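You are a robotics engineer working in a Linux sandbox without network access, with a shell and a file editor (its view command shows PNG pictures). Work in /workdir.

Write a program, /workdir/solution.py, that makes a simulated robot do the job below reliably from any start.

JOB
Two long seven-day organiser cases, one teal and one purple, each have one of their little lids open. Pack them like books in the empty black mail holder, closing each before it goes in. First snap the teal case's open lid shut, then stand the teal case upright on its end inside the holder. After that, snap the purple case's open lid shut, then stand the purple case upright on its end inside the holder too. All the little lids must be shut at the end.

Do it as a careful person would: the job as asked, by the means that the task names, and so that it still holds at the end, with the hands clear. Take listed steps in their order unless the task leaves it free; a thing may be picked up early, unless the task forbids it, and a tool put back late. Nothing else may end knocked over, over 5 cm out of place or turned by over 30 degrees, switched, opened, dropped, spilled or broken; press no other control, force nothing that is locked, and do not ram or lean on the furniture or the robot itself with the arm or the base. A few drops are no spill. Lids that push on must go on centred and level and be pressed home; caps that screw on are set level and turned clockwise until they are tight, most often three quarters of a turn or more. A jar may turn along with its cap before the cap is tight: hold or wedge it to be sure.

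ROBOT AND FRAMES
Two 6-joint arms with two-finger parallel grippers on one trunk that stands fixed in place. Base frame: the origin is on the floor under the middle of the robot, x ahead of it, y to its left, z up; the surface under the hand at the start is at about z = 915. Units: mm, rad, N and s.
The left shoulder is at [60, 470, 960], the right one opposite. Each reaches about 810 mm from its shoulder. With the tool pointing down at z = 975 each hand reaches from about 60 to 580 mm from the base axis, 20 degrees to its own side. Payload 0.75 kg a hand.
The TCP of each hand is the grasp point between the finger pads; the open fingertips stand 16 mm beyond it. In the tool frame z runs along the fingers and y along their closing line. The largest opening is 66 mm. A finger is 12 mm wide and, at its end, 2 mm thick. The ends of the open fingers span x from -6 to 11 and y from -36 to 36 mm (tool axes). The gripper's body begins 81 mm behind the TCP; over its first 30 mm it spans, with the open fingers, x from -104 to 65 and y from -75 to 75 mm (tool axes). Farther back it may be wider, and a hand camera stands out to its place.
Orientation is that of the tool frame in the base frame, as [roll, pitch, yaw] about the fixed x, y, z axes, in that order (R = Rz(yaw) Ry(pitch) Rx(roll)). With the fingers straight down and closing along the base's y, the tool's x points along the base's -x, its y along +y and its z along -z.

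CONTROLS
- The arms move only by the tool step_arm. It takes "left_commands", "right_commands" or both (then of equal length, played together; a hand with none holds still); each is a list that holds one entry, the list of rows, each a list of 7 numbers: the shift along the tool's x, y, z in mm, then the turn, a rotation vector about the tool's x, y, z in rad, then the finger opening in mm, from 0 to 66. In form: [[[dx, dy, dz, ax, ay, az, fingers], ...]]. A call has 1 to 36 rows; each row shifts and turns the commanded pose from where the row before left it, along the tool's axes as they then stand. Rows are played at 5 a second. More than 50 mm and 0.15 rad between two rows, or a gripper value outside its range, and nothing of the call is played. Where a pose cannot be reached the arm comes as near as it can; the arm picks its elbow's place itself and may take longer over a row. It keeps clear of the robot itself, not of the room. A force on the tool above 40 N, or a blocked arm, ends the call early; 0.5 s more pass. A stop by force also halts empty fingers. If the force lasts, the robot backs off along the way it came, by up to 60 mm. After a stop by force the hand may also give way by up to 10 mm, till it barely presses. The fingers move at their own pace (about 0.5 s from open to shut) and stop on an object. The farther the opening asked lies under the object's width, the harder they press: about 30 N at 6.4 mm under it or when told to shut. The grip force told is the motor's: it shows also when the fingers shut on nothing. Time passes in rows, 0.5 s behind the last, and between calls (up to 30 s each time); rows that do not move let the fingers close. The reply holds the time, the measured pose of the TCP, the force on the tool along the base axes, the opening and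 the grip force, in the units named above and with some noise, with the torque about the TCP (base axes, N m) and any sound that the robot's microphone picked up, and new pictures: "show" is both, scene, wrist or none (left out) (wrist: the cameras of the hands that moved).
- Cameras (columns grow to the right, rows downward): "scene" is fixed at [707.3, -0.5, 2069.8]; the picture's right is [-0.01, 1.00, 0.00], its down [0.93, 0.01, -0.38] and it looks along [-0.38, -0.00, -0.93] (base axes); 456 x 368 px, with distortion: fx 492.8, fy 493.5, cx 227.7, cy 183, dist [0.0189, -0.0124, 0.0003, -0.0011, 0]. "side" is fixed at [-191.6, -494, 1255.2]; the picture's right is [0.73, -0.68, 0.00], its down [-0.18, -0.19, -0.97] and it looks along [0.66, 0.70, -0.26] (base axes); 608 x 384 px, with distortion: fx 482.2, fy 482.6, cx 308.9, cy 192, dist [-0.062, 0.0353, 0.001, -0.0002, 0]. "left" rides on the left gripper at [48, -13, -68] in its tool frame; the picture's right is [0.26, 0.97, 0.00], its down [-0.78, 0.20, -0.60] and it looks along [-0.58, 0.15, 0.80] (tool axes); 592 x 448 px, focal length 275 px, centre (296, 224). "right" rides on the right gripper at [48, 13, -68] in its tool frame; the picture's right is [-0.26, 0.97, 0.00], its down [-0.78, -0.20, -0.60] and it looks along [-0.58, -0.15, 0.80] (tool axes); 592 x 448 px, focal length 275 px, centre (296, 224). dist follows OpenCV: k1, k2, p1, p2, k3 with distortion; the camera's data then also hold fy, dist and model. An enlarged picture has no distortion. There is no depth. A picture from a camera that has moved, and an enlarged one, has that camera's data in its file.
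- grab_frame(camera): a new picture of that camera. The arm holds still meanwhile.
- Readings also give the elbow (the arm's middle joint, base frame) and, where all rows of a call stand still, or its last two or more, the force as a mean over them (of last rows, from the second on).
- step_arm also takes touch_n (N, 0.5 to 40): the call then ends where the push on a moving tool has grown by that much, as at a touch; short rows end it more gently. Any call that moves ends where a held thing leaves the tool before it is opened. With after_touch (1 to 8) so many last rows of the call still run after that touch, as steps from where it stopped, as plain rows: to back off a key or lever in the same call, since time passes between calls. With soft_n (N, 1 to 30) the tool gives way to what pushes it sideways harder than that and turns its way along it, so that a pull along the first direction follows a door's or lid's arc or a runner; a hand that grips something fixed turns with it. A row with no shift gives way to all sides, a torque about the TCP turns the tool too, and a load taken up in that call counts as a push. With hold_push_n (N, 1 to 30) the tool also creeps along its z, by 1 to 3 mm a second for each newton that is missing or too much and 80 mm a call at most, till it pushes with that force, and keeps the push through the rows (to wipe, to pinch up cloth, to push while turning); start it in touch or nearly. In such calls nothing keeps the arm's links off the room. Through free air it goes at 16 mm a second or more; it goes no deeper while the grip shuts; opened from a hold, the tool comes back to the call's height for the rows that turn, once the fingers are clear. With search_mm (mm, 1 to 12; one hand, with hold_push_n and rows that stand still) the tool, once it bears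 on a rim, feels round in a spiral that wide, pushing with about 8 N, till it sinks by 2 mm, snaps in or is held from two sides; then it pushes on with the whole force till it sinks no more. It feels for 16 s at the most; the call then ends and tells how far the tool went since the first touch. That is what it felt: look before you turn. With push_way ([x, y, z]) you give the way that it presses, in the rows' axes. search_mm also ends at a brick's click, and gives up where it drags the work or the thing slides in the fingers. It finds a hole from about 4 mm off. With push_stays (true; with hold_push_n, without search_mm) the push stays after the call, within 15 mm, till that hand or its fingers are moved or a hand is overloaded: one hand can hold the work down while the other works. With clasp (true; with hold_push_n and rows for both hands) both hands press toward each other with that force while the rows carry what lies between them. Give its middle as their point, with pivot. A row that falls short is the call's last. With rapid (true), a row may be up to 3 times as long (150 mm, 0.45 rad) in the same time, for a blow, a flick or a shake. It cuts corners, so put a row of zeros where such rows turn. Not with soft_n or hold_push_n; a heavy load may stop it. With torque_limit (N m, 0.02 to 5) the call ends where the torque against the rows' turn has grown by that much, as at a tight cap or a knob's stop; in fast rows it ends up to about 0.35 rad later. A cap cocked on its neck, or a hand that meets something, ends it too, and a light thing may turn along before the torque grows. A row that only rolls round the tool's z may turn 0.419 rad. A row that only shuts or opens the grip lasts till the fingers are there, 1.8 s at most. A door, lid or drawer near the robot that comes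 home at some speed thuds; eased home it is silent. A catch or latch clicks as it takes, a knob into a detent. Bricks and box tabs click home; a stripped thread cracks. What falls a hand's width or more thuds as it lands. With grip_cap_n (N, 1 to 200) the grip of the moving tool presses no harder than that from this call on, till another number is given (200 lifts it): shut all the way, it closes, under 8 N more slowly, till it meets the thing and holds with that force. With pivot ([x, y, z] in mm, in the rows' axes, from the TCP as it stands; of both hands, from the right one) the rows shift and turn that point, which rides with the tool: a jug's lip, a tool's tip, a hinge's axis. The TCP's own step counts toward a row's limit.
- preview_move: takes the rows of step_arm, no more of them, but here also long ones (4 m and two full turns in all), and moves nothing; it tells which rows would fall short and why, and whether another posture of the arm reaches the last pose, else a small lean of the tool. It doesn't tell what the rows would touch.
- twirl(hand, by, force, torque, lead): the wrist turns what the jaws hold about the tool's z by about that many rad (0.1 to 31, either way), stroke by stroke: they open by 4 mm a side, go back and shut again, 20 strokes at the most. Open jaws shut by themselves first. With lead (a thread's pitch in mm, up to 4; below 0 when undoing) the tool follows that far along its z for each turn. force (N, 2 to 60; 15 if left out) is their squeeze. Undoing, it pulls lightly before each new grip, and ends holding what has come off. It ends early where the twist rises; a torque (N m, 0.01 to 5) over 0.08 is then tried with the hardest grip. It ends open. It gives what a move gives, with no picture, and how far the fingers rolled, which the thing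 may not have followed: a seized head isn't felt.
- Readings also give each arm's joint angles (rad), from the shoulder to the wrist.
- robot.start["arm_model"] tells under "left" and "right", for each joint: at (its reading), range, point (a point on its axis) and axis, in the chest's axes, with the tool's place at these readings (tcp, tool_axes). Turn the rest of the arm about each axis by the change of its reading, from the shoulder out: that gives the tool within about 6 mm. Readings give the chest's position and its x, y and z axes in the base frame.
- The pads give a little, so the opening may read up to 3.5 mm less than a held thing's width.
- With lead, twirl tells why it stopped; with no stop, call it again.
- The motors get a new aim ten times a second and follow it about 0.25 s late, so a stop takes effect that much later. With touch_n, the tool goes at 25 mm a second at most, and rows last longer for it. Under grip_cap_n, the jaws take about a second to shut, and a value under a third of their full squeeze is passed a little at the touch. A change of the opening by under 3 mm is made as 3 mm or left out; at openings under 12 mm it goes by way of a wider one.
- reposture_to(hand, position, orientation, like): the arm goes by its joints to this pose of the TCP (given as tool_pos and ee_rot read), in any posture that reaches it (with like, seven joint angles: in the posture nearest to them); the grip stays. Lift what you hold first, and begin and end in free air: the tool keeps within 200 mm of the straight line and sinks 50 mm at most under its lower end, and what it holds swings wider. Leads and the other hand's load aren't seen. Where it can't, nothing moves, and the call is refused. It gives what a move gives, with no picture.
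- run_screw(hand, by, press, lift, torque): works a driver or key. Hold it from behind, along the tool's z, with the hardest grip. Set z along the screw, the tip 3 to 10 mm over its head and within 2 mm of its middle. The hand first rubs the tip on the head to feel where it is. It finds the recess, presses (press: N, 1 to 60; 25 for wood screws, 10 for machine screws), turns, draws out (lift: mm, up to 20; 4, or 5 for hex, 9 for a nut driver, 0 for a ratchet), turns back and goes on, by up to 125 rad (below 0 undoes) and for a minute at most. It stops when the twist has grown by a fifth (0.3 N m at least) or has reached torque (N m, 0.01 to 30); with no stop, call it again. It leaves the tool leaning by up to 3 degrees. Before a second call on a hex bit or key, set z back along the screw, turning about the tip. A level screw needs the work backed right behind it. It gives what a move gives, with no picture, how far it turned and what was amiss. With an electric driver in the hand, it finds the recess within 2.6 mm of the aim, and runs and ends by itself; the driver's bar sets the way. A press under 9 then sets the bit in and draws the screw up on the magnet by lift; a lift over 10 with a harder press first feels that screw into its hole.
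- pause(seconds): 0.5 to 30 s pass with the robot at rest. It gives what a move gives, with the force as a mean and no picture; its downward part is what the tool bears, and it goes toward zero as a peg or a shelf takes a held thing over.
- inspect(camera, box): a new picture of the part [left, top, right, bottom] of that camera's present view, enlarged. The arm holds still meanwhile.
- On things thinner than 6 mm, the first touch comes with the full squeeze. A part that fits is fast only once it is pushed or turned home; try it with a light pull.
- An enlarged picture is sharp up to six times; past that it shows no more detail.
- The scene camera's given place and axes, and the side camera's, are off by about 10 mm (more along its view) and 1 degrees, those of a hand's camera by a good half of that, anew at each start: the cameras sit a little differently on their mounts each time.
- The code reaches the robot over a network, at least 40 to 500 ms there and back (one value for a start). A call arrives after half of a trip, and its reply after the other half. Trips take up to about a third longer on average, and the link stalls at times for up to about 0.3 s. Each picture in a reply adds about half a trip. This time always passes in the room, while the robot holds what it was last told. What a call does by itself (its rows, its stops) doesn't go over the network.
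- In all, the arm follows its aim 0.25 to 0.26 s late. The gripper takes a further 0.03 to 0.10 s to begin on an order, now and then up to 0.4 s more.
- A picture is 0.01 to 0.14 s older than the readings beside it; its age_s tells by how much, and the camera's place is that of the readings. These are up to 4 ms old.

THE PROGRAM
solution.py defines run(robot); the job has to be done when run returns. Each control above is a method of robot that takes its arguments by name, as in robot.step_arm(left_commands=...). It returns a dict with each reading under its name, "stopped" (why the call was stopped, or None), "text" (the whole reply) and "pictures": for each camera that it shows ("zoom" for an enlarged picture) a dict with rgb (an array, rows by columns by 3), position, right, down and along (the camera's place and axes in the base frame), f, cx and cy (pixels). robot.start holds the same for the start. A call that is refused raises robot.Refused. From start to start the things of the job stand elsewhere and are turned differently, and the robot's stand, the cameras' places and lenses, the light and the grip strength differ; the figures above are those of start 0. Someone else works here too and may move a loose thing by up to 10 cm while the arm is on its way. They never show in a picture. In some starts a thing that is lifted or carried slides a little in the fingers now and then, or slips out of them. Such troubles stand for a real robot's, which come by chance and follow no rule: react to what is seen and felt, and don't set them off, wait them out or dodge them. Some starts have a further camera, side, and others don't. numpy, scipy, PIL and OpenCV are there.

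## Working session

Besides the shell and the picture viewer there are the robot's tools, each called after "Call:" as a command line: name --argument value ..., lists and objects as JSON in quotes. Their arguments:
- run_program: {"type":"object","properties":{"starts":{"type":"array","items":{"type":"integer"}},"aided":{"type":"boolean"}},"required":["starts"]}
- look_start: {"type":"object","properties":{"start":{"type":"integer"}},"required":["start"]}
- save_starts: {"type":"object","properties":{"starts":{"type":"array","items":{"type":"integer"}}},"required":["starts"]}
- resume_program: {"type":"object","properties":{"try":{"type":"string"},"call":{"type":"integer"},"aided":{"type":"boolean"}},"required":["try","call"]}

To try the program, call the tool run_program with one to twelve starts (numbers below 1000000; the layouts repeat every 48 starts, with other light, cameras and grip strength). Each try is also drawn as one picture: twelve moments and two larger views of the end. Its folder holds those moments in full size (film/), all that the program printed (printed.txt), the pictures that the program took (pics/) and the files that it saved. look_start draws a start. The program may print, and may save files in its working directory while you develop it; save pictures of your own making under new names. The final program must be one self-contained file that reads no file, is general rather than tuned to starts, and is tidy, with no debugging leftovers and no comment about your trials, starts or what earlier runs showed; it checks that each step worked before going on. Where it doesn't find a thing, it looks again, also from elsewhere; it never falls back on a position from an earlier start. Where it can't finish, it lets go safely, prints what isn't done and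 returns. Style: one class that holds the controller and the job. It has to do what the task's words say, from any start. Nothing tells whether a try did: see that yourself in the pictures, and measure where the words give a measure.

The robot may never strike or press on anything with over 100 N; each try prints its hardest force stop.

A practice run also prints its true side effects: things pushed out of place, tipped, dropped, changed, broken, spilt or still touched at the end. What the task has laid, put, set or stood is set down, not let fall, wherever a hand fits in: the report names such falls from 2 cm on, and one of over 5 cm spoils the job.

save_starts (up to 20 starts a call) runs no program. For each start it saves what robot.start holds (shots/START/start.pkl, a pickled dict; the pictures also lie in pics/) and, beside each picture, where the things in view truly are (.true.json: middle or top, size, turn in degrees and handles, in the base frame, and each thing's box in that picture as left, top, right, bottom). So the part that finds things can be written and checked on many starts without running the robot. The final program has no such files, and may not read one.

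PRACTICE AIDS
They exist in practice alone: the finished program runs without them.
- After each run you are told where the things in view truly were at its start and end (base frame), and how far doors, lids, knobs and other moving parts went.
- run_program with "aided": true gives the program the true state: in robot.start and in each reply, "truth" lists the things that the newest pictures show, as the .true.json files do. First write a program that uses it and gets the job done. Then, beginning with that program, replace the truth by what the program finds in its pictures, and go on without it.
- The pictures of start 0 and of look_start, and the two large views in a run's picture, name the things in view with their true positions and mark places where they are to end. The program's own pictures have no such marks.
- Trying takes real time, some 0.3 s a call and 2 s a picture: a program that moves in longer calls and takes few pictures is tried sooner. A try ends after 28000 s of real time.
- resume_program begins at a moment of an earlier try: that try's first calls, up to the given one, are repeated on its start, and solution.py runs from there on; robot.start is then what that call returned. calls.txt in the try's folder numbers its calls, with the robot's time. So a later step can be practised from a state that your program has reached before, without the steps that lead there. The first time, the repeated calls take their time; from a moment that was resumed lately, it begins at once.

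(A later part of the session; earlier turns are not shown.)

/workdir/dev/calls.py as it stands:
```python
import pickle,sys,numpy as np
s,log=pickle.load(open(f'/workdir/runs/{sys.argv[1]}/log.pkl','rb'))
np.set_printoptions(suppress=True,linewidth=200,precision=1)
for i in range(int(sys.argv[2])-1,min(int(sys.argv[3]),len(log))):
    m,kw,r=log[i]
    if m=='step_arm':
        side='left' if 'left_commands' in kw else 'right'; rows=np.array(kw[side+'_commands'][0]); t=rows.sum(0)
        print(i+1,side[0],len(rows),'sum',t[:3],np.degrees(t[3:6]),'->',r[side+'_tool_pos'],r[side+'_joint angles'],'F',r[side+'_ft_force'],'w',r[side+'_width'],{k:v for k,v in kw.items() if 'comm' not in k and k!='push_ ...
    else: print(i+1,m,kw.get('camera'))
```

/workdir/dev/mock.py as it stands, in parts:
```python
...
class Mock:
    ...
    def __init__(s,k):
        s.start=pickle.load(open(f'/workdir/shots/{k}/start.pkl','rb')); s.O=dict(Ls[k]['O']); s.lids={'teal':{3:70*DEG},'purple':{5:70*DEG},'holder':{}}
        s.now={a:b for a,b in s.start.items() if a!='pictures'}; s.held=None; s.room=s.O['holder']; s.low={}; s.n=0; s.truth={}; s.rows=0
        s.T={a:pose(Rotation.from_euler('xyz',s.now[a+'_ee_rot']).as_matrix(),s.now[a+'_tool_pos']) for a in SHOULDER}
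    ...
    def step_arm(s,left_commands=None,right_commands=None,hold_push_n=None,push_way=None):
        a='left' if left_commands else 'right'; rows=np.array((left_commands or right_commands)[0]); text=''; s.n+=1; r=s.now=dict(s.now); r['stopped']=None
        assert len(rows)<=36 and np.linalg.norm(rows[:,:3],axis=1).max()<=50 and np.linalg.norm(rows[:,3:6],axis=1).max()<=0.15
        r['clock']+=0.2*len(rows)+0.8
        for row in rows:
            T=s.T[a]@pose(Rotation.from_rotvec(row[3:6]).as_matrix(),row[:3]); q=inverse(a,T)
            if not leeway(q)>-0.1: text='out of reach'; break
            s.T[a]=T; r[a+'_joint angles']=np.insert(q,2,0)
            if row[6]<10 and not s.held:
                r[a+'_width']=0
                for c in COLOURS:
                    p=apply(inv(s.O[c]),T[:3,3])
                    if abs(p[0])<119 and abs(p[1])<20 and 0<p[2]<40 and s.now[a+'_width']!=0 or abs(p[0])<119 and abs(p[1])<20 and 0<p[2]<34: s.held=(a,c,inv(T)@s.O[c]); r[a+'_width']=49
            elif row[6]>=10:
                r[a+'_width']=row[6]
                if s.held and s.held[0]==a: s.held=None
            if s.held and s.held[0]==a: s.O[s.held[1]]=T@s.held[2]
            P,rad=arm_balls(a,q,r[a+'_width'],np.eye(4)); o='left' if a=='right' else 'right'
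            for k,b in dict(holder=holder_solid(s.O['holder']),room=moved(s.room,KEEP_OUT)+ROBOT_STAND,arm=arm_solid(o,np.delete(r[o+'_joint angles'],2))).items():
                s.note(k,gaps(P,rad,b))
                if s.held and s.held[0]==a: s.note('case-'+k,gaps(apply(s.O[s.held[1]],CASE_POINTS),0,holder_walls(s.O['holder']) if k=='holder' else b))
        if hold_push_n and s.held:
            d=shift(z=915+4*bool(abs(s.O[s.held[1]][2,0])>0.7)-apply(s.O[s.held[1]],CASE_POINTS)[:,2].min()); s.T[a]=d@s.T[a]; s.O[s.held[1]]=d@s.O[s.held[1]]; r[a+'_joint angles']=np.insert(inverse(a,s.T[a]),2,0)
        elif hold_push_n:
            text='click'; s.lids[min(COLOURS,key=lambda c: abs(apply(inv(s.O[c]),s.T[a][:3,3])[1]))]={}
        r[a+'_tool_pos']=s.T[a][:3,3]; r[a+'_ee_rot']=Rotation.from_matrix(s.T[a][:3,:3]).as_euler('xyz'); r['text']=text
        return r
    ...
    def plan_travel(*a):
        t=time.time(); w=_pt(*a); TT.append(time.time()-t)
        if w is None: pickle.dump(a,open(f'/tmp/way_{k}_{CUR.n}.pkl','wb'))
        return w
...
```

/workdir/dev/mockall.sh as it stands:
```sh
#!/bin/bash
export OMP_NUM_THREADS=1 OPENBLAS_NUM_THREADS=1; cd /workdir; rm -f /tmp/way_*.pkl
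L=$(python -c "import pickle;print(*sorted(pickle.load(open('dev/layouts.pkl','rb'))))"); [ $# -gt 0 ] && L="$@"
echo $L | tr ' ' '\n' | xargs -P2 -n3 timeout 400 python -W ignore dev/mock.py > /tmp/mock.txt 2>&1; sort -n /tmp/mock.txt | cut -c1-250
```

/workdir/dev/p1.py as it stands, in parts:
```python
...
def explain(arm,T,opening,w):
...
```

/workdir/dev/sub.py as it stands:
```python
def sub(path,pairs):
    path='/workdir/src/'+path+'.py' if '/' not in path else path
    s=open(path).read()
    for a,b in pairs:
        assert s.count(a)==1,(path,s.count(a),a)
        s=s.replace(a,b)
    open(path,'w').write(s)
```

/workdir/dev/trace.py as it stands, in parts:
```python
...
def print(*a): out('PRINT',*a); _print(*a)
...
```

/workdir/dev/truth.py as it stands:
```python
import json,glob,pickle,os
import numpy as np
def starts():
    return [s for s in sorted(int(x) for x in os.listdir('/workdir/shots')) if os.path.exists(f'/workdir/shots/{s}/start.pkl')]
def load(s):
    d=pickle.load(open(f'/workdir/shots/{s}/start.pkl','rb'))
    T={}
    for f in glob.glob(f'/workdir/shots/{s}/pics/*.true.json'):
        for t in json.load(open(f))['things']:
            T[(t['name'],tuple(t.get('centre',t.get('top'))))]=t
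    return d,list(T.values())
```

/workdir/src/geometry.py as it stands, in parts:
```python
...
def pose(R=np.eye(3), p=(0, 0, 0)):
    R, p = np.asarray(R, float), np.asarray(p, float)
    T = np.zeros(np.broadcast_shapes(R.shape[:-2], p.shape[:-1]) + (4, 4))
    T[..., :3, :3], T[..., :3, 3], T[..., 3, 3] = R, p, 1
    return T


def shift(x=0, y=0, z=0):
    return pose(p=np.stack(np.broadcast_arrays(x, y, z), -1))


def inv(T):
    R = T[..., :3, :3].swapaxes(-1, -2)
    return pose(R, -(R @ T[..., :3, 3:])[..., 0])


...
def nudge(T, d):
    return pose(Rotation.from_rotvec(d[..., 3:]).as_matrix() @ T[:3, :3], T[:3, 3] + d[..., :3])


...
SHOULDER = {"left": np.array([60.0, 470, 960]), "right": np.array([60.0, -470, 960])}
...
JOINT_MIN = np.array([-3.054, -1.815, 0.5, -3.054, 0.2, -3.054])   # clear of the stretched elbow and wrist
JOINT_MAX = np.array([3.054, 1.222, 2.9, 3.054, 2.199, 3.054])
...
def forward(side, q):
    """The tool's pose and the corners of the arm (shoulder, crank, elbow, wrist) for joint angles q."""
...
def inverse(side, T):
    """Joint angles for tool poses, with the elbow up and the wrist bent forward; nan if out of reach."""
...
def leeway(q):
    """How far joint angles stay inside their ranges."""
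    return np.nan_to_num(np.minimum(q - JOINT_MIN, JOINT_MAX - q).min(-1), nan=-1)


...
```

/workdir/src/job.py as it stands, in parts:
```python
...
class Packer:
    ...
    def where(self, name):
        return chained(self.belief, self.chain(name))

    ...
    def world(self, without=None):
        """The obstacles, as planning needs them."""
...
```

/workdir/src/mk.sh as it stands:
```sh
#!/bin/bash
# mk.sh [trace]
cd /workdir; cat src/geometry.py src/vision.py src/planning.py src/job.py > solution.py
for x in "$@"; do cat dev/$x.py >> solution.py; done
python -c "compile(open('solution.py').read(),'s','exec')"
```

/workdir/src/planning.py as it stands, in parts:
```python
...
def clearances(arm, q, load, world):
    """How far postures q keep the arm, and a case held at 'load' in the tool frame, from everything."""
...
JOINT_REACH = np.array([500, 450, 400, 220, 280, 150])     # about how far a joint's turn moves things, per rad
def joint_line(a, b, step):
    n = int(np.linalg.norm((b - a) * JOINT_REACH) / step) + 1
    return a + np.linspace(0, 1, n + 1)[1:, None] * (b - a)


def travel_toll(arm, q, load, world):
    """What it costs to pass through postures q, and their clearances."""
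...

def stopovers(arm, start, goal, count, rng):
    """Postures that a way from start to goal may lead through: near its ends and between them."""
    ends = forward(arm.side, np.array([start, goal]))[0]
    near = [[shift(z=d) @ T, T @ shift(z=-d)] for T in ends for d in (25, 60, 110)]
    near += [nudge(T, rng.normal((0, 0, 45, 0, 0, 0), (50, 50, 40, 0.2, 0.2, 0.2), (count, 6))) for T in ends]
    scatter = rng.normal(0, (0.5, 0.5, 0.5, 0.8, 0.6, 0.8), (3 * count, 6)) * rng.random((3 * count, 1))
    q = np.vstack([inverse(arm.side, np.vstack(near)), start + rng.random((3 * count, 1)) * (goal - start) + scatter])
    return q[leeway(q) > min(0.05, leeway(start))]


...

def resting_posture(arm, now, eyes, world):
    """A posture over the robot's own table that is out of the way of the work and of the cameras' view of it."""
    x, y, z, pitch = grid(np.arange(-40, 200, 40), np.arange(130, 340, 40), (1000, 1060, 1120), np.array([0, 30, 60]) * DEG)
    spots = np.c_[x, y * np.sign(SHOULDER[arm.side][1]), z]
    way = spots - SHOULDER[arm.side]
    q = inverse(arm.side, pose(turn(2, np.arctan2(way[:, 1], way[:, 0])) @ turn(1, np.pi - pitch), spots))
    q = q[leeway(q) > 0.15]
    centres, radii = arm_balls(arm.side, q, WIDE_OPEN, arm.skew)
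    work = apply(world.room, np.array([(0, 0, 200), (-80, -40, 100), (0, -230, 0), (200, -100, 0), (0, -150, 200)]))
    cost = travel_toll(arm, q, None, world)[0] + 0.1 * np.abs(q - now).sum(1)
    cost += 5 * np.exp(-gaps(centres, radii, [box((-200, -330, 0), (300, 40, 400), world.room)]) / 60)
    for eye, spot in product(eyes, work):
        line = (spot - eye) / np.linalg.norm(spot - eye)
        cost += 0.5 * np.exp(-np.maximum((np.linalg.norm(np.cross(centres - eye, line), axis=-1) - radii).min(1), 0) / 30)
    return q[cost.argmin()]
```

```bash
cd /workdir; ls shots | sort -n | tr '\n' ' '; sed -i "s|s.start=pickle.load(open(f'/workdir/shots/{k}/start.pkl','rb'))|s.start=pickle.load(open(next(p for p in (f'/workdir/shots/{k+48*j}/start.pkl' for j in range(99)) if os.path.exists(p)),'rb'))|" dev/mock.py; cat dev/layouts.py; cat > /tmp/w.py <<'E'
import sys,glob; sys.path.insert(0,'/workdir/dev')
from p1 import *
for f in sorted(glob.glob('/tmp/way_*.pkl'))[::1]:
    arm,a,b,load,w=pickle.load(open(f,'rb')); print(f,arm.side,load is not None,a,b,clearances(arm,np.array([a,b]),load,w),leeway(np.array([a,b])))
    for q in(a,b): print('    ',explain(arm,forward(arm.side,q[None])[0],66,w),(inv(w.room)@forward(arm.side,q)[0])[:3,2:].T.ravel())
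E
python /tmp/w.py | head -60
```

```text
0 1 2 3 4 5 7 8 9 10 11 12 13 14 15 16 17 18 19 20 21 22 23 24 25 26 27 28 29 32 33 34 35 36 38 39 40 41 43 44 45 47 54 78 79 85 from dbg import *
from truth import *
out={}
for s in starts():
    d,T=load(s); O=true_objs(T)
    if 'holder' not in O: O['holder']=pose(p=(325,-31,915))
    out[s%48]=dict(O=O,q={a:read_q(d,a) for a in SH},start=s)
pickle.dump(out,open('layouts.pkl','wb'))
for k in sorted(out):
    O=out[k]['O']; H=O['holder']; 
    f=lambda T:(*np.round(apply(inv(H),T[:3,3])[:2]).astype(int).tolist(),int(np.round(np.degrees(np.arctan2(*(inv(H)@T)[[1,0],0])))))
    print(k,np.round(H[:2,3]),int(np.degrees(np.arctan2(H[1,0],H[0,0]))),'L',np.round(apply(inv(H),SH['left'])[:2]),'R',np.round(apply(inv(H),SH['right'])[:2]),[f(O[n]) for n in('teal','purple') if n in O])
/tmp/way_17_103.pkl left True [ 1.29  0.5   1.29 -0.68  1.75 -1.05] [-0.4  -0.2   2.27  0.93  0.78  1.63] [37.87 43.65] [0.45 0.58]
      q5[0] 0.45 [   0.71    0.     -0.71 -144.12 -159.     72.88]
      q5[0] 0.58 [  0.18  -0.68  -0.71 229.19  34.54  67.88]
/tmp/way_26_29.pkl left True [ 1.18  0.34  1.55 -0.71  1.61 -1.07] [-0.45 -0.26  2.32  0.93  0.82  1.6 ] [30.3  44.24] [0.59 0.58]
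      q5[0] 0.59 [   0.71    0.     -0.71  -79.37 -136.71   72.88]
      q3[0] 0.58 [  0.18  -0.68  -0.71 216.92  51.61  67.88]
```

```bash
cd /workdir; export OMP_NUM_THREADS=1 OPENBLAS_NUM_THREADS=1; timeout 100 python -W ignore dev/mock.py v 3 28 | cut -c1-200 | grep -v "found" | tail -42
```

```text
survey  #0 t=0
PRINT setback: the left arm fell short
back_off  #1 t=1
PRINT setback: the left arm fell short
back_off  #2 t=3
PRINT setback: the left arm fell short
back_off  #3 t=4
PRINT setback: the left arm fell short
back_off  #4 t=5
PRINT setback: the left arm fell short
PRINT ost recent call last):
  File "/workdir/dev/mock.py", line 61, in <module>
    try: p.run()
         ~~~~~^^
  File "<string>", line 1441, in run
  File "<string>", line 1282, in park
  File "<string>", line 1257, in travel
  File "<string>", line 1220, in play
RuntimeError: the left arm fell short

3 0 t=8 cpu 1 travel 1  {} ['ost recent call last):\n  File "/workdir/dev/mock.py", line 61, in <module>\n    try: p.run()\n         ~~~~~^^\n  File "<string>", line 1441, in run\n  File "<string>", l
survey  #0 t=0
PRINT setback: the right arm fell short
back_off  #6 t=12
PRINT setback: the right arm fell short
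back_off  #7 t=13
PRINT setback: the right arm fell short
back_off  #8 t=14
PRINT setback: the right arm fell short
back_off  #9 t=15
PRINT setback: the right arm fell short
PRINT st recent call last):
  File "/workdir/dev/mock.py", line 61, in <module>
    try: p.run()
         ~~~~~^^
  File "<string>", line 1441, in run
  File "<string>", line 1282, in park
  File "<string>", line 1257, in travel
  File "<string>", line 1220, in play
RuntimeError: the right arm fell short

28 0 t=18 cpu 1 travel 1  {} ['st recent call last):\n  File "/workdir/dev/mock.py", line 61, in <module>\n    try: p.run()\n         ~~~~~^^\n  File "<string>", line 1441, in run\n  File "<string>", 
```

```bash
cd /workdir; python - <<'E'
import pickle,glob
exec(open('/workdir/src/geometry.py').read())
np.set_printoptions(suppress=True,linewidth=200,precision=2)
for f in sorted(glob.glob('shots/*/start.pkl')):
    s=pickle.load(open(f,'rb'))
    for a in SHOULDER:
        q=np.delete(s[a+'_joint angles'],2); T=pose(Rotation.from_euler('xyz',s[a+'_ee_rot']).as_matrix(),s[a+'_tool_pos'])
        if leeway(q)<0.05 or not np.abs(inverse(a,T)-q).max()<0.02: print(f,a,q,inverse(a,T),T[:3,3],s[a+'_ee_rot'])
print(s['arm_model']['left'])
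E
```

```text
shots/15/start.pkl left [1.09 0.72 0.29 0.   2.14 1.09] [1.09 0.71 0.31 0.   2.13 1.09] [ 288.1   30.3 1103.8] [3.131, -0.009, 3.138]
shots/21/start.pkl left [1.08 0.59 0.55 0.   2.02 1.08] [1.08 0.58 0.55 0.   2.02 1.08] [ 287.2   41.8 1103.8] [3.13, -0.009, 3.14]
shots/28/start.pkl right [1.09 0.78 0.19 0.   2.19 1.09] [ 1.09  0.76  0.23 -0.    2.17  1.09] [ 289.   -28.1 1100.8] [-3.126, -0.007, -3.14]
shots/3/start.pkl left [1.09 0.77 0.22 0.   2.17 1.09] [1.09  nan  nan  nan  nan  nan] [ 289.2   28.1 1100.2] [3.125, -0.011, 3.14]
shots/33/start.pkl right [1.09 0.63 0.46 0.   2.06 1.08] [ 1.09  0.63  0.47 -0.    2.06  1.08] [ 288.1  -37.2 1104.6] [-3.13, -0.005, -3.14]
shots/39/start.pkl left [0.8  0.61 0.5  0.   2.04 0.8 ] [ 0.8   0.61  0.5  -0.    2.04  0.79] [ 401.3  121.9 1104.9] [3.133, -0.007, 3.141]
shots/43/start.pkl left [1.09 0.66 0.41 0.   2.08 1.09] [ 1.09  0.65  0.43 -0.    2.08  1.09] [ 288.6   35.1 1104.8] [3.131, -0.005, -3.141]
{'at': [0.00209, -0.04189, 0.0, 1.38387, -0.00122, 1.80903, 0.0014], 'range': [[-3.05433, 3.05433], [-1.81514, 1.22173], [0.0, 0.0], [0.03491, 3.10669], [-3.05433, 3.05433], [-1.8326, 2.19911], [-3.05433, 3.05433]], 'point': [[60.0, 470.0, -48.1], [60.0, 470.0, 0.0], [60.0, 470.0, 0.0], [107.0, 469.9, 302.2], [301.7, 469.5, 347.6], [399.1, 469.3, 370.3], [398.1, 469.4, 265.5]], 'axis': [[0.0, 0.0, -1.0], [0.0021, 1.0, 0.0], [0.0, 0.0, 0.0], [0.0021, 1.0, 0.0], [-0.9739, 0.002, -0.2268], [0.0018, 1.0, 0.0013], [0.0095, -0.0013, 1.0]], 'slides': [False, False, False, False, False, False, False], 'tcp': [397.3, 469.6, 170.5], 'tool_axes': [[-1.0, -0.0005, 0.0087], [-0.0005, 1.0, 0.0013], [-0.0087, 0.0013, -1.0]]}
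```

```bash
cd /workdir; python - <<'E'
s=open('src/planning.py').read()
a=s.index('def stopovers('); b=s.index('def resting_posture(')
s=s[:a]+'''def stopovers(arm, way, rng):
    """Postures that a better way may lead through: near the ends of this one and all along it."""
    ends = forward(arm.side, way[[0, -1]])[0]
    near = [[shift(z=d) @ T, T @ shift(z=-d)] for T in ends for d in (25, 60, 110)]
    near += [nudge(T, rng.normal((0, 0, 45, 0, 0, 0), (50, 50, 40, 0.2, 0.2, 0.2), (40, 6))) for T in ends]
    along = rng.choice(np.vstack([joint_line(a, b, 20) for a, b in zip(way, way[1:])]), 200)
    scatter = rng.normal(0, (0.4, 0.4, 0.4, 0.6, 0.5, 0.6), along.shape) * rng.random((len(along), 1))
    q = np.vstack([inverse(arm.side, np.vstack(near)), along + scatter])
    return q[leeway(q) > np.clip(leeway(way[0]), 0, 0.05)]


def any_way(start, goal, is_free, rng):
    """Grow a tree of free moves from each end till the two meet; the postures on the way, or None."""
    low = np.maximum(np.minimum(start, goal) - 1.2, JOINT_MIN + 0.05)
    high = np.minimum(np.maximum(start, goal) + 1.2, JOINT_MAX - 0.05)
    trees = [[[start]], [[goal]]]      # each holds the chains of postures from its root
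    for step in range(1200):
        target, tips = rng.uniform(low, high), {}
        for k in (step % 2, 1 - step % 2):
            chain = trees[k][np.linalg.norm(([c[-1] for c in trees[k]] - target) * JOINT_REACH, axis=1).argmin()]
            line = joint_line(chain[-1], target, 12)[:None if tips else 20]
            free = np.cumprod(is_free(line)).sum()
            if free < min(len(line), 3):
                break
            target = line[-1] if free == len(line) else line[free - 2]
            tips[k] = chain + [target]
            trees[k].append(tips[k])
            if len(tips) == 2 and free == len(line):
                return np.array(tips[0] + tips[1][-2::-1])
    return None


def plan_travel(arm, start, goal, load, world):
    """Postures from start to goal on a short way that keeps clear of everything; None if there is none."""
    rng = np.random.default_rng(len(world.shunned))
    allowed = min(clearances(arm, np.array([start, goal]), load, world).min() - 3, 6)

    def improved(way):
        q = stopovers(arm, way, rng)
        q = np.vstack([way, q[clearances(arm, q, load, world) > 8]])
        length = np.linalg.norm((q[:, None] - q) * JOINT_REACH, axis=-1)
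        tolls = np.minimum(travel_toll(arm, q, load, world)[0], 3)
        cost, tried = 30 + length * (tolls[:, None] + tolls) / 2, np.eye(len(q), dtype=bool)
        best = list(range(len(way)))
        for step in range(151):      # legs are tried only as they come to lie on the cheapest way
            legs = [(a, b) for a, b in zip(best, best[1:]) if not tried[a, b]]
            for a, b in legs:
                tolls, clear = travel_toll(arm, joint_line(q[a], q[b], 12), load, world)
                cost[a, b] = cost[b, a] = 30 + length[a, b] * tolls.mean() * (1 if clear.min() > allowed else 1e6)
                tried[a, b] = tried[b, a] = True
            known = cost if step < 150 else np.where(tried, cost, np.inf)
            before, best = dijkstra(known, indices=len(way) - 1, return_predecessors=True)[1], [0]
            while best[-1] != len(way) - 1:
                best.append(before[best[-1]])
            if tried[best[:-1], best[1:]].all():
                return q[best]

    def least_clearance(way):
        return min(clearances(arm, joint_line(a, b, 12), load, world).min() for a, b in zip(way, way[1:]))

    way = improved(np.array([start, goal]))
    if least_clearance(way) <= allowed:
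        way = any_way(start, goal, lambda q: clearances(arm, q, load, world) > allowed + 2, rng)
        if way is None:
            return None
        way = improved(way)
    for _ in range(3):
        if len(way) > 3 or least_clearance(way) < allowed + 12:
            way = improved(way)
    return way


'''+s[b:]
open('src/planning.py','w').write(s)
s=open('dev/mock.py').read()
s=s.replace("if not leeway(q)>-0.1: text='out of reach'; break","if np.isnan(q).any() and s.n<2: continue\n            if not leeway(q+(0,0,0.3*(q[2]<1),0,0,0))>-0.1: text='out of reach'; break")
open('dev/mock.py','w').write(s)
E
cat > /tmp/w2.py <<'E'
import sys,glob; sys.path.insert(0,'/workdir/dev')
from p1 import *
for f in sorted(glob.glob('/tmp/way_*.pkl')):
    arm,a,b,load,w=pickle.load(open(f,'rb'))
    for k in range(2):
        w.shunned=[np.eye(4)]*k; t=time.time(); way=plan_travel(arm,a,b,load,w); print(f,f'{time.time()-t:.1f}s')
        if way is not None:
            for x,y in zip(way,way[1:]): print('   ',y,f'{clearances(arm,joint_line(x,y,12),load,w).min():.0f}',(inv(w.room)@forward(arm.side,y)[0])[:3,2:].T.ravel())
E
export OMP_NUM_THREADS=1 OPENBLAS_NUM_THREADS=1; mkdir -p /tmp/keep; cp /tmp/way_*.pkl /tmp/keep; timeout 400 python /tmp/w2.py
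```

```text
/tmp/way_17_103.pkl 9.1s
    [ 0.43 -0.05  1.32 -0.15  1.31 -0.61] 22 [   0.32   -0.44   -0.84  130.94 -129.42  269.33]
    [ 0.29 -0.5   1.43  0.16  1.16 -0.91] 48 [  0.28  -0.83  -0.48  76.12 -26.67 420.54]
    [-0.03 -0.68  1.68 -0.2   1.01 -0.43] 44 [  0.77  -0.49  -0.4  183.23  97.06 398.82]
    [-0.55 -0.2   2.15  0.85  0.83  1.49] 15 [  0.3   -0.64  -0.7  281.23  76.09  98.91]
    [-0.4  -0.2   2.27  0.93  0.78  1.63] 21 [  0.18  -0.68  -0.71 229.19  34.54  67.88]
/tmp/way_17_103.pkl 9.2s
    [ 1.29  0.48  1.24 -0.69  1.81 -1.1 ] 39 [   0.71    0.     -0.71 -144.12 -159.     97.88]
    [ 0.75  0.2   1.48 -0.65  1.68 -1.01] 23 [   0.6     0.21   -0.78   81.89 -106.22  139.71]
    [ 0.69  0.19  1.51 -0.55  1.64 -0.87] 12 [  0.51   0.22  -0.83  90.4  -96.84 123.2 ]
    [ 0.65 -0.26  1.32 -0.61  1.27 -0.92] 20 [  0.63  -0.56  -0.54 107.03 -84.79 386.5 ]
    [ 0.96 -0.53  1.04 -0.71  1.11 -1.06] 48 [  0.43  -0.9    0.06  28.72  47.1  608.73]
    [ 1.31 -0.71  0.84 -0.47  0.74 -0.94] 48 [ -0.08  -0.75   0.66 -10.66 216.16 739.99]
    [-0.18 -0.01  1.98  0.74  1.09  1.04] 9 [ -0.21  -0.59  -0.78 181.44 -38.54  71.64]
    [-0.21  0.01  2.    0.78  1.09  1.07] 10 [ -0.21  -0.61  -0.77 187.89 -33.43  62.74]
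    [-0.27  0.    2.04  0.8   1.11  1.15] 12 [ -0.21  -0.62  -0.76 192.73 -15.2   59.11]
    [-0.28 -0.06  2.12  0.84  1.15  1.17] 14 [ -0.26  -0.63  -0.73 165.78  -3.89  61.61]
    [-0.25 -0.15  2.19  0.8   0.85  1.44] 15 [  0.03  -0.64  -0.77 197.34  -2.49  62.45]
    [-0.4  -0.2   2.27  0.93  0.78  1.63] 18 [  0.18  -0.68  -0.71 229.19  34.54  67.88]
/tmp/way_26_29.pkl 9.3s
    [ 0.29 -0.18  1.48 -0.13  1.21 -0.58] 20 [  0.39  -0.46  -0.8  165.54 -80.87 274.02]
    [ 0.17 -0.65  1.53  0.2   1.09 -0.92] 48 [  0.38  -0.84  -0.38  82.97  20.47 435.42]
    [-0.22 -0.37  2.1   0.97  1.    0.79] 12 [  0.01  -0.83  -0.56 158.06 -27.18 187.09]
    [-0.3  -0.37  2.21  0.9   1.01  0.82] 10 [  0.02  -0.76  -0.65 162.31   6.62 139.21]
    [-0.32 -0.36  2.24  0.93  1.01  0.9 ] 9 [  0.01  -0.77  -0.64 163.34  10.39 127.64]
    [-0.33 -0.23  2.24  0.78  0.86  1.39] 15 [  0.09  -0.64  -0.77 202.03  27.34  69.22]
    [-0.45 -0.26  2.32  0.93  0.82  1.6 ] 21 [  0.18  -0.68  -0.71 216.92  51.61  67.88]
/tmp/way_26_29.pkl 9.3s
    [ 0.95  0.02  1.59 -0.54  1.28 -0.81] 28 [   0.44   -0.34   -0.83  -23.37 -158.05  167.53]
    [ 0.56 -0.26  1.79 -0.32  0.84 -0.64] 36 [   0.39   -0.62   -0.68   89.97 -127.28  226.66]
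    [ 0.46 -0.36  1.83 -0.26  0.72 -0.57] 42 [   0.42   -0.71   -0.56  114.18 -108.81  264.94]
    [ 0.35 -0.36  1.89 -0.16  0.73 -0.33] 22 [  0.43  -0.66  -0.62 139.82 -88.74 237.28]
    [ 0.26 -0.37  1.9  -0.12  0.73 -0.26] 11 [  0.46  -0.62  -0.64 165.23 -69.76 231.6 ]
    [-0.73 -0.78  1.88  0.27  0.95 -0.28] 14 [  0.86  -0.27  -0.43 219.91 210.43 352.15]
    [-0.86 -0.43  2.05  0.37  0.85  0.69] 23 [  0.64  -0.22  -0.73 307.26 243.86 181.05]
    [-0.6  -0.44  2.3   0.72  0.8   1.71] 18 [  0.42  -0.56  -0.72 244.37 118.04 113.45]
    [-0.54 -0.38  2.34  0.65  0.77  1.64] 13 [  0.34  -0.52  -0.79 232.46 112.72  74.49]
    [-0.45 -0.26  2.32  0.93  0.82  1.6 ] 17 [  0.18  -0.68  -0.71 216.92  51.61  67.88]
```

```bash
cd /workdir; python - <<'E'
import sys; sys.path.insert(0,'dev')
from sub import sub
sub('planning',[
('''    """Postures that a better way may lead through: near the ends of this one and all along it."""
    ends = forward(arm.side, way[[0, -1]])[0]
    near = [[shift(z=d) @ T, T @ shift(z=-d)] for T in ends for d in (25, 60, 110)]
    near += [nudge(T, rng.normal((0, 0, 45, 0, 0, 0), (50, 50, 40, 0.2, 0.2, 0.2), (40, 6))) for T in ends]
    along = rng.choice(np.vstack([joint_line(a, b, 20) for a, b in zip(way, way[1:])]), 200)
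    scatter = rng.normal(0, (0.4, 0.4, 0.4, 0.6, 0.5, 0.6), along.shape) * rng.random((len(along), 1))
    q = np.vstack([inverse(arm.side, np.vstack(near)), along + scatter])
    return q[leeway(q) > np.clip(leeway(way[0]), 0, 0.05)]
''','''    """Postures that a better way may lead through: behind the ends of this one, above it and all round it."""
    ends = forward(arm.side, way[[0, -1]])[0]
    along = rng.choice(np.vstack([joint_line(a, b, 20) for a, b in zip(way, way[1:])]), 150)
    scatter = rng.normal(0, (0.3, 0.3, 0.3, 0.5, 0.4, 0.5), along.shape) * rng.random((len(along), 1))
    poses = [[T @ shift(z=-d) for T in ends for d in (25, 60, 110)]]
    poses += [shift(z=np.array([25, 60, 110, 170, 240, 320])) @ T for T in ends]
    for T in [*ends] * 25 + [*forward(arm.side, along)[0]]:
        poses += [[nudge(T, rng.normal((0, 0, 200, 0, 0, 0), (90, 90, 110, 0.3, 0.3, 0.3)) * rng.random())]]
    q = np.vstack([inverse(arm.side, np.vstack(poses)), along + scatter])
    return q[leeway(q) > np.clip(leeway(way[0]), 0, 0.05)]
'''),
('''        cost, tried = 30 + length * (tolls[:, None] + tolls) / 2, np.eye(len(q), dtype=bool)
''','''        cost = 30 + length * (tolls[:, None] + tolls) / 2 * np.maximum(length / 400, 1)
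        tried = np.eye(len(q), dtype=bool)
'''),
('''        tolls = np.minimum(travel_toll(arm, q, load, world)[0], 3)
''','''        tolls = travel_toll(arm, q, load, world)[0]
'''),
])
E
sed -i 's|        if w is None: pickle.dump|        if w is None or TT[-1]>1.5: pickle.dump|' dev/mock.py
export OMP_NUM_THREADS=1 OPENBLAS_NUM_THREADS=1; timeout 400 python /tmp/w2.py
```

```text
/tmp/way_17_103.pkl 1.7s
    [ 0.73  0.1   1.33 -0.43  1.38 -0.68] 27 [   0.43   -0.28   -0.86   58.23 -172.45  207.64]
    [ 0.43 -0.02  1.33 -0.16  1.1  -0.09] 35 [   0.37   -0.58   -0.73  143.14 -166.29  280.5 ]
    [ 0.2  -0.13  1.55  0.21  0.97  0.59] 42 [   0.24   -0.66   -0.71  170.94 -125.96  255.27]
    [-0.3  -0.19  2.1   0.74  0.97  1.34] 33 [  0.03  -0.64  -0.77 209.14   7.91  97.8 ]
    [-0.4  -0.2   2.27  0.93  0.78  1.63] 28 [  0.18  -0.68  -0.71 229.19  34.54  67.88]
/tmp/way_17_103.pkl 4.6s
    [ 1.15  0.38  1.27 -0.65  1.67 -0.93] 32 [   0.62   -0.06   -0.78  -94.16 -177.88  121.28]
    [ 0.73  0.28  1.09 -0.62  1.61 -0.07] 31 [   0.59   -0.1    -0.8    93.13 -183.14  217.37]
    [ 0.34  0.2   0.98 -0.41  1.6   0.71] 31 [   0.51   -0.13   -0.85  219.85 -112.04  272.76]
    [0.16 0.11 1.15 0.04 1.55 1.11] 39 [  0.16  -0.29  -0.95 202.43 -95.68 239.6 ]
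    [-0.29 -0.05  1.86  0.63  1.27  1.46] 38 [ -0.18  -0.54  -0.82 208.74   0.64 109.88]
    [-0.4  -0.2   2.27  0.93  0.78  1.63] 22 [  0.18  -0.68  -0.71 229.19  34.54  67.88]
/tmp/way_26_29.pkl 2.6s
    [ 0.72  0.01  1.48 -0.47  1.39 -0.77] 24 [   0.46   -0.21   -0.86   67.4  -135.15  194.51]
    [ 0.26 -0.19  1.49 -0.07  1.02 -0.01] 32 [   0.42   -0.6    -0.68  180.35 -103.35  294.35]
    [ 0.   -0.19  1.68  0.32  0.94  0.54] 35 [  0.28  -0.64  -0.71 219.51 -72.21 232.64]
    [-0.45 -0.26  2.32  0.93  0.82  1.6 ] 33 [  0.18  -0.68  -0.71 216.92  51.61  67.88]
/tmp/way_26_29.pkl 2.8s
    [ 0.82 -0.    1.45 -0.39  1.3  -0.86] 27 [   0.35   -0.38   -0.85    8.04 -164.86  210.01]
    [ 0.51 -0.2   1.49 -0.03  1.12 -0.2 ] 43 [   0.2    -0.64   -0.74   68.01 -133.98  286.24]
    [ 0.01 -0.26  1.72  0.23  0.94  0.65] 37 [  0.34  -0.61  -0.72 211.49 -52.1  239.94]
    [-0.45 -0.26  2.32  0.93  0.82  1.6 ] 36 [  0.18  -0.68  -0.71 216.92  51.61  67.88]
```

```bash
cd /workdir; src/mk.sh trace; (dev/mockall.sh > /tmp/mockall.out 2>&1 &)
```

```text
(no output)
```

Call:
run_program --starts '[112,108,113,122,101,136,98,115,103,123,100,99]' --aided true

```text
start 112: the program ran to its end; ended at 7 s after 3 calls; force stops 0; side effects: none; picture: runs/011_start112/film.png
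truly, at the start (base frame, mm): wednesday lid middle [317.0, 204.0, 971.0], turned to 70.0 degrees (shut 0.0, open 110.0); pill organiser middle [312.0, 216.0, 928.0], turned -156.0 degrees; mail holder top [216.0, 315.0, 919.0], turned 45.0 degrees; spare friday lid middle [371.0, 99.0, 971.0], turned to 70.0 degrees (shut 0.0, open 110.0); pill organiser middle [410.0, 156.0, 928.0], turned -135.0 degrees; supper plan note middle [456.0, 612.0, 1100.0], turned -45.0 degrees; leaf magnet middle [453.0, 608.0, 1213.0], turned -45.0 degrees; pizza magnet middle [592.0, 472.0, 1105.0], turned -45.0 degrees; lawn magnet middle [589.0, 476.0, 1025.0], turned -45.0 degrees; plumber magnet middle [596.0, 469.0, 1185.0], turned -45.0 degrees; mail holder middle [216.0, 315.0, 1040.0], turned 45.0 degrees; sunday lid middle [402.0, 265.0, 943.0], turned to -0.0 degrees (shut 0.0, open 110.0); monday lid middle [371.0, 251.0, 943.0], turned to -0.0 degrees (shut 0.0, open 110.0); tuesday lid middle [340.0, 237.0, 943.0], turned to -0.0 degrees (shut 0.0, open 110.0); spare sunday lid middle [476.0, 233.0, 943.0], turned to -0.0 degrees (shut 0.0, open 110.0); bath salts jar middle [622.0, 318.0, 1010.0], turned -115.0 degrees
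truly, at the end (base frame, mm): wednesday lid middle [317.0, 204.0, 971.0], turned to 70.0 degrees (shut 0.0, open 110.0); pill organiser middle [312.0, 216.0, 928.0], turned -156.0 degrees; mail holder top [216.0, 315.0, 919.0], turned 45.0 degrees; spare friday lid middle [371.0, 99.0, 971.0], turned to 70.0 degrees (shut 0.0, open 110.0); pill organiser middle [410.0, 156.0, 928.0], turned -135.0 degrees; supper plan note middle [456.0, 612.0, 1100.0], turned -45.0 degrees; leaf magnet middle [453.0, 608.0, 1213.0], turned -45.0 degrees; pizza magnet middle [592.0, 472.0, 1105.0], turned -45.0 degrees; lawn magnet middle [589.0, 476.0, 1025.0], turned -45.0 degrees; plumber magnet middle [596.0, 469.0, 1185.0], turned -45.0 degrees; mail holder middle [216.0, 315.0, 1040.0], turned 45.0 degrees; sunday lid middle [402.0, 265.0, 943.0], turned to -0.0 degrees (shut 0.0, open 110.0); monday lid middle [371.0, 251.0, 943.0], turned to -0.0 degrees (shut 0.0, open 110.0); tuesday lid middle [340.0, 237.0, 943.0], turned to -0.0 degrees (shut 0.0, open 110.0); spare sunday lid middle [476.0, 233.0, 943.0], turned to -0.0 degrees (shut 0.0, open 110.0); bath salts jar middle [622.0, 318.0, 1010.0], turned -115.0 degrees
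truly, parts that move: wednesday lid turns from 0 (shut) to 110 (open) degrees: 70 at the start, 70 to 70 on the way, 70 at the end; spare friday lid turns from 0 (shut) to 110 (open) degrees: 70 at the start, 70 to 70 on the way, 70 at the end; sunday lid turns from 0 (shut) to 110 (open) degrees: -0 at the start, -0 to -0 on the way, -0 at the end; monday lid turns from 0 (shut) to 110 (open) degrees: -0 at the start, -0 to -0 on the way, -0 at the end; tuesday lid turns from 0 (shut) to 110 (open) degrees: -0 at the start, -0 to -0 on the way, -0 at the end; spare sunday lid turns from 0 (shut) to 110 (open) degrees: -0 at the start, -0 to -0 on the way, -0 at the end
~~~^^
  File "solution.py", line 1464, in run
    self.survey()
    ~~~~~~~~~~~^^
  File "solution.py", line 1524, in g
    r=f(self,*a,**k)
  File "solution.py", line 1223, in survey
    self.find("holder", self.wide_shots(300))
                        ~~~~~~~~~~~~~~~^^^^^
  File "solution.py", line 1120, in wide_shots
    view = make_view(self.update(self.robot.inspect(camera=camera, box=part))["pictures"]["zoom"])
                     ~~~~~~~~~~~^^^^^^^^^^^^^^^^^^^^^^^^^^^^^^^^^^^^^^^^^^^^^
  File "solution.py", line 1049, in update
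    before, arm.jacobian = arm.jacobian, tool_jacobian(arm.side, self.joints(arm))
                                                                 ~~~~~~~~~~~^^^^^
  File "solution.py", line 1059, in joints
    return np.delete(self.now[arm.side + "_joint angles"], 2)
                     ~~~~~~~~^^^^^^^^^^^^^^^^^^^^^^^^^^^^
KeyError: 'left_joint angles'

start 108: the program ran to its end; ended at 7 s after 3 calls; force stops 0; side effects: none; picture: runs/011_start108/film.png
truly, at the start (base frame, mm): wednesday lid middle [352.0, 237.0, 971.0], turned to 70.0 degrees (shut 0.0, open 110.0); pill organiser middle [359.0, 226.0, 928.0], turned 35.0 degrees; mail holder top [216.0, 244.0, 919.0], turned 45.0 degrees; spare friday lid middle [446.0, 182.0, 971.0], turned to 70.0 degrees (shut 0.0, open 110.0); pill organiser middle [414.0, 120.0, 928.0], turned 52.0 degrees; mail holder middle [216.0, 244.0, 1040.0], turned 45.0 degrees; thursday lid middle [392.0, 239.0, 943.0], turned to -0.0 degrees (shut 0.0, open 110.0); friday lid middle [419.0, 259.0, 943.0], turned to -0.0 degrees (shut 0.0, open 110.0); tuesday lid middle [336.0, 200.0, 943.0], turned to -0.0 degrees (shut 0.0, open 110.0); saturday lid middle [447.0, 278.0, 943.0], turned to -0.0 degrees (shut 0.0, open 110.0); monday lid middle [308.0, 180.0, 943.0], turned to -0.0 degrees (shut 0.0, open 110.0); sunday lid middle [281.0, 161.0, 943.0], turned to -0.0 degrees (shut 0.0, open 110.0); supper plan note middle [456.0, 541.0, 1100.0], turned -45.0 degrees; leaf magnet middle [453.0, 538.0, 1213.0], turned -45.0 degrees; spare saturday lid middle [483.0, 196.0, 943.0], turned to -0.0 degrees (shut 0.0, open 110.0); spare thursday lid middle [442.0, 142.0, 943.0], turned to -0.0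 degrees (shut 0.0, open 110.0)
truly, at the end (base frame, mm): wednesday lid middle [352.0, 237.0, 971.0], turned to 70.0 degrees (shut 0.0, open 110.0); pill organiser middle [359.0, 226.0, 928.0], turned 35.0 degrees; mail holder top [216.0, 244.0, 919.0], turned 45.0 degrees; spare friday lid middle [446.0, 182.0, 971.0], turned to 70.0 degrees (shut 0.0, open 110.0); pill organiser middle [414.0, 120.0, 928.0], turned 52.0 degrees; mail holder middle [216.0, 244.0, 1040.0], turned 45.0 degrees; thursday lid middle [392.0, 239.0, 943.0], turned to -0.0 degrees (shut 0.0, open 110.0); friday lid middle [419.0, 259.0, 943.0], turned to -0.0 degrees (shut 0.0, open 110.0); tuesday lid middle [336.0, 200.0, 943.0], turned to -0.0 degrees (shut 0.0, open 110.0); saturday lid middle [447.0, 278.0, 943.0], turned to -0.0 degrees (shut 0.0, open 110.0); monday lid middle [308.0, 180.0, 943.0], turned to -0.0 degrees (shut 0.0, open 110.0); sunday lid middle [281.0, 161.0, 943.0], turned to -0.0 degrees (shut 0.0, open 110.0); supper plan note middle [456.0, 541.0, 1100.0], turned -45.0 degrees; leaf magnet middle [453.0, 538.0, 1213.0], turned -45.0 degrees; spare saturday lid middle [483.0, 196.0, 943.0], turned to -0.0 degrees (shut 0.0, open 110.0); spare thursday lid middle [442.0, 142.0, 943.0], turned to -0.0 degrees (shut 0.0, open 110.0)
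truly, parts that move: wednesday lid turns from 0 (shut) to 110 (open) degrees: 70 at the start, 70 to 70 on the way, 70 at the end; spare friday lid turns from 0 (shut) to 110 (open) degrees: 70 at the start, 70 to 70 on the way, 70 at the end; thursday lid turns from 0 (shut) to 110 (open) degrees: -0 at the start, -0 to -0 on the way, -0 at the end; friday lid turns from 0 (shut) to 110 (open) degrees: -0 at the start, -0 to -0 on the way, -0 at the end; tuesday lid turns from 0 (shut) to 110 (open) degrees: -0 at the start, -0 to -0 on the way, -0 at the end; saturday lid turns from 0 (shut) to 110 (open) degrees: -0 at the start, -0 to -0 on the way, -0 at the end; monday lid turns from 0 (shut) to 110 (open) degrees: -0 at the start, -0 to -0 on the way, -0 at the end; sunday lid turns from 0 (shut) to 110 (open) degrees: -0 at the start, -0 to -0 on the way, -0 at the end
~~~^^
  File "solution.py", line 1464, in run
    self.survey()
    ~~~~~~~~~~~^^
  File "solution.py", line 1524, in g
    r=f(self,*a,**k)
  File "solution.py", line 1223, in survey
    self.find("holder", self.wide_shots(300))
                        ~~~~~~~~~~~~~~~^^^^^
  File "solution.py", line 1120, in wide_shots
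    view = make_view(self.update(self.robot.inspect(camera=camera, box=part))["pictures"]["zoom"])
                     ~~~~~~~~~~~^^^^^^^^^^^^^^^^^^^^^^^^^^^^^^^^^^^^^^^^^^^^^
  File "solution.py", line 1049, in update
    before, arm.jacobian = arm.jacobian, tool_jacobian(arm.side, self.joints(arm))
                                                                 ~~~~~~~~~~~^^^^^
  File "solution.py", line 1059, in joints
    return np.delete(self.now[arm.side + "_joint angles"], 2)
                     ~~~~~~~~^^^^^^^^^^^^^^^^^^^^^^^^^^^^
KeyError: 'left_joint angles'

start 113: the program ran to its end; ended at 8 s after 3 calls; force stops 0; side effects: none; picture: runs/011_start113/film.png
truly, at the start (base frame, mm): wednesday lid middle [366.0, 227.0, 971.0], turned to 70.0 degrees (shut 0.0, open 110.0); pill organiser middle [371.0, 216.0, 928.0], turned 24.0 degrees; mail holder top [286.0, 315.0, 919.0], turned 45.0 degrees; spare friday lid middle [498.0, 193.0, 971.0], turned to 70.0 degrees (shut 0.0, open 110.0); pill organiser middle [465.0, 132.0, 928.0], turned 51.0 degrees; mail holder middle [286.0, 315.0, 1040.0], turned 45.0 degrees; tuesday lid middle [343.0, 195.0, 943.0], turned to -0.0 degrees (shut 0.0, open 110.0); monday lid middle [312.0, 181.0, 943.0], turned to -0.0 degrees (shut 0.0, open 110.0); thursday lid middle [406.0, 222.0, 943.0], turned to -0.0 degrees (shut 0.0, open 110.0); sunday lid middle [281.0, 167.0, 943.0], turned to -0.0 degrees (shut 0.0, open 110.0); friday lid middle [437.0, 235.0, 943.0], turned to -0.0 degrees (shut 0.0, open 110.0); saturday lid middle [468.0, 249.0, 943.0], turned to -0.0 degrees (shut 0.0, open 110.0); spare thursday lid middle [492.0, 153.0, 943.0], turned to -0.0 degrees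 (shut 0.0, open 110.0); spare wednesday lid middle [471.0, 127.0, 943.0], turned to -0.0 degrees (shut 0.0, open 110.0); spare tuesday lid middle [449.0, 101.0, 943.0], turned to -0.0 degrees (shut 0.0, open 110.0); spare saturday lid middle [536.0, 206.0, 943.0], turned to -0.0 degrees (shut 0.0, open 110.0)
truly, at the end (base frame, mm): wednesday lid middle [366.0, 227.0, 971.0], turned to 70.0 degrees (shut 0.0, open 110.0); pill organiser middle [371.0, 216.0, 928.0], turned 24.0 degrees; mail holder top [286.0, 315.0, 919.0], turned 45.0 degrees; spare friday lid middle [498.0, 193.0, 971.0], turned to 70.0 degrees (shut 0.0, open 110.0); pill organiser middle [465.0, 132.0, 928.0], turned 51.0 degrees; mail holder middle [286.0, 315.0, 1040.0], turned 45.0 degrees; tuesday lid middle [343.0, 195.0, 943.0], turned to -0.0 degrees (shut 0.0, open 110.0); monday lid middle [312.0, 181.0, 943.0], turned to -0.0 degrees (shut 0.0, open 110.0); thursday lid middle [406.0, 222.0, 943.0], turned to -0.0 degrees (shut 0.0, open 110.0); sunday lid middle [281.0, 167.0, 943.0], turned to -0.0 degrees (shut 0.0, open 110.0); friday lid middle [437.0, 235.0, 943.0], turned to -0.0 degrees (shut 0.0, open 110.0); saturday lid middle [468.0, 249.0, 943.0], turned to -0.0 degrees (shut 0.0, open 110.0); spare thursday lid middle [492.0, 153.0, 943.0], turned to -0.0 degrees (shut 0.0, open 110.0); spare wednesday lid middle [471.0, 127.0, 943.0], turned to -0.0 degrees (shut 0.0, open 110.0); spare tuesday lid middle [449.0, 101.0, 943.0], turned to -0.0 degrees (shut 0.0, open 110.0); spare saturday lid middle [536.0, 206.0, 943.0], turned to -0.0 degrees (shut 0.0, open 110.0)
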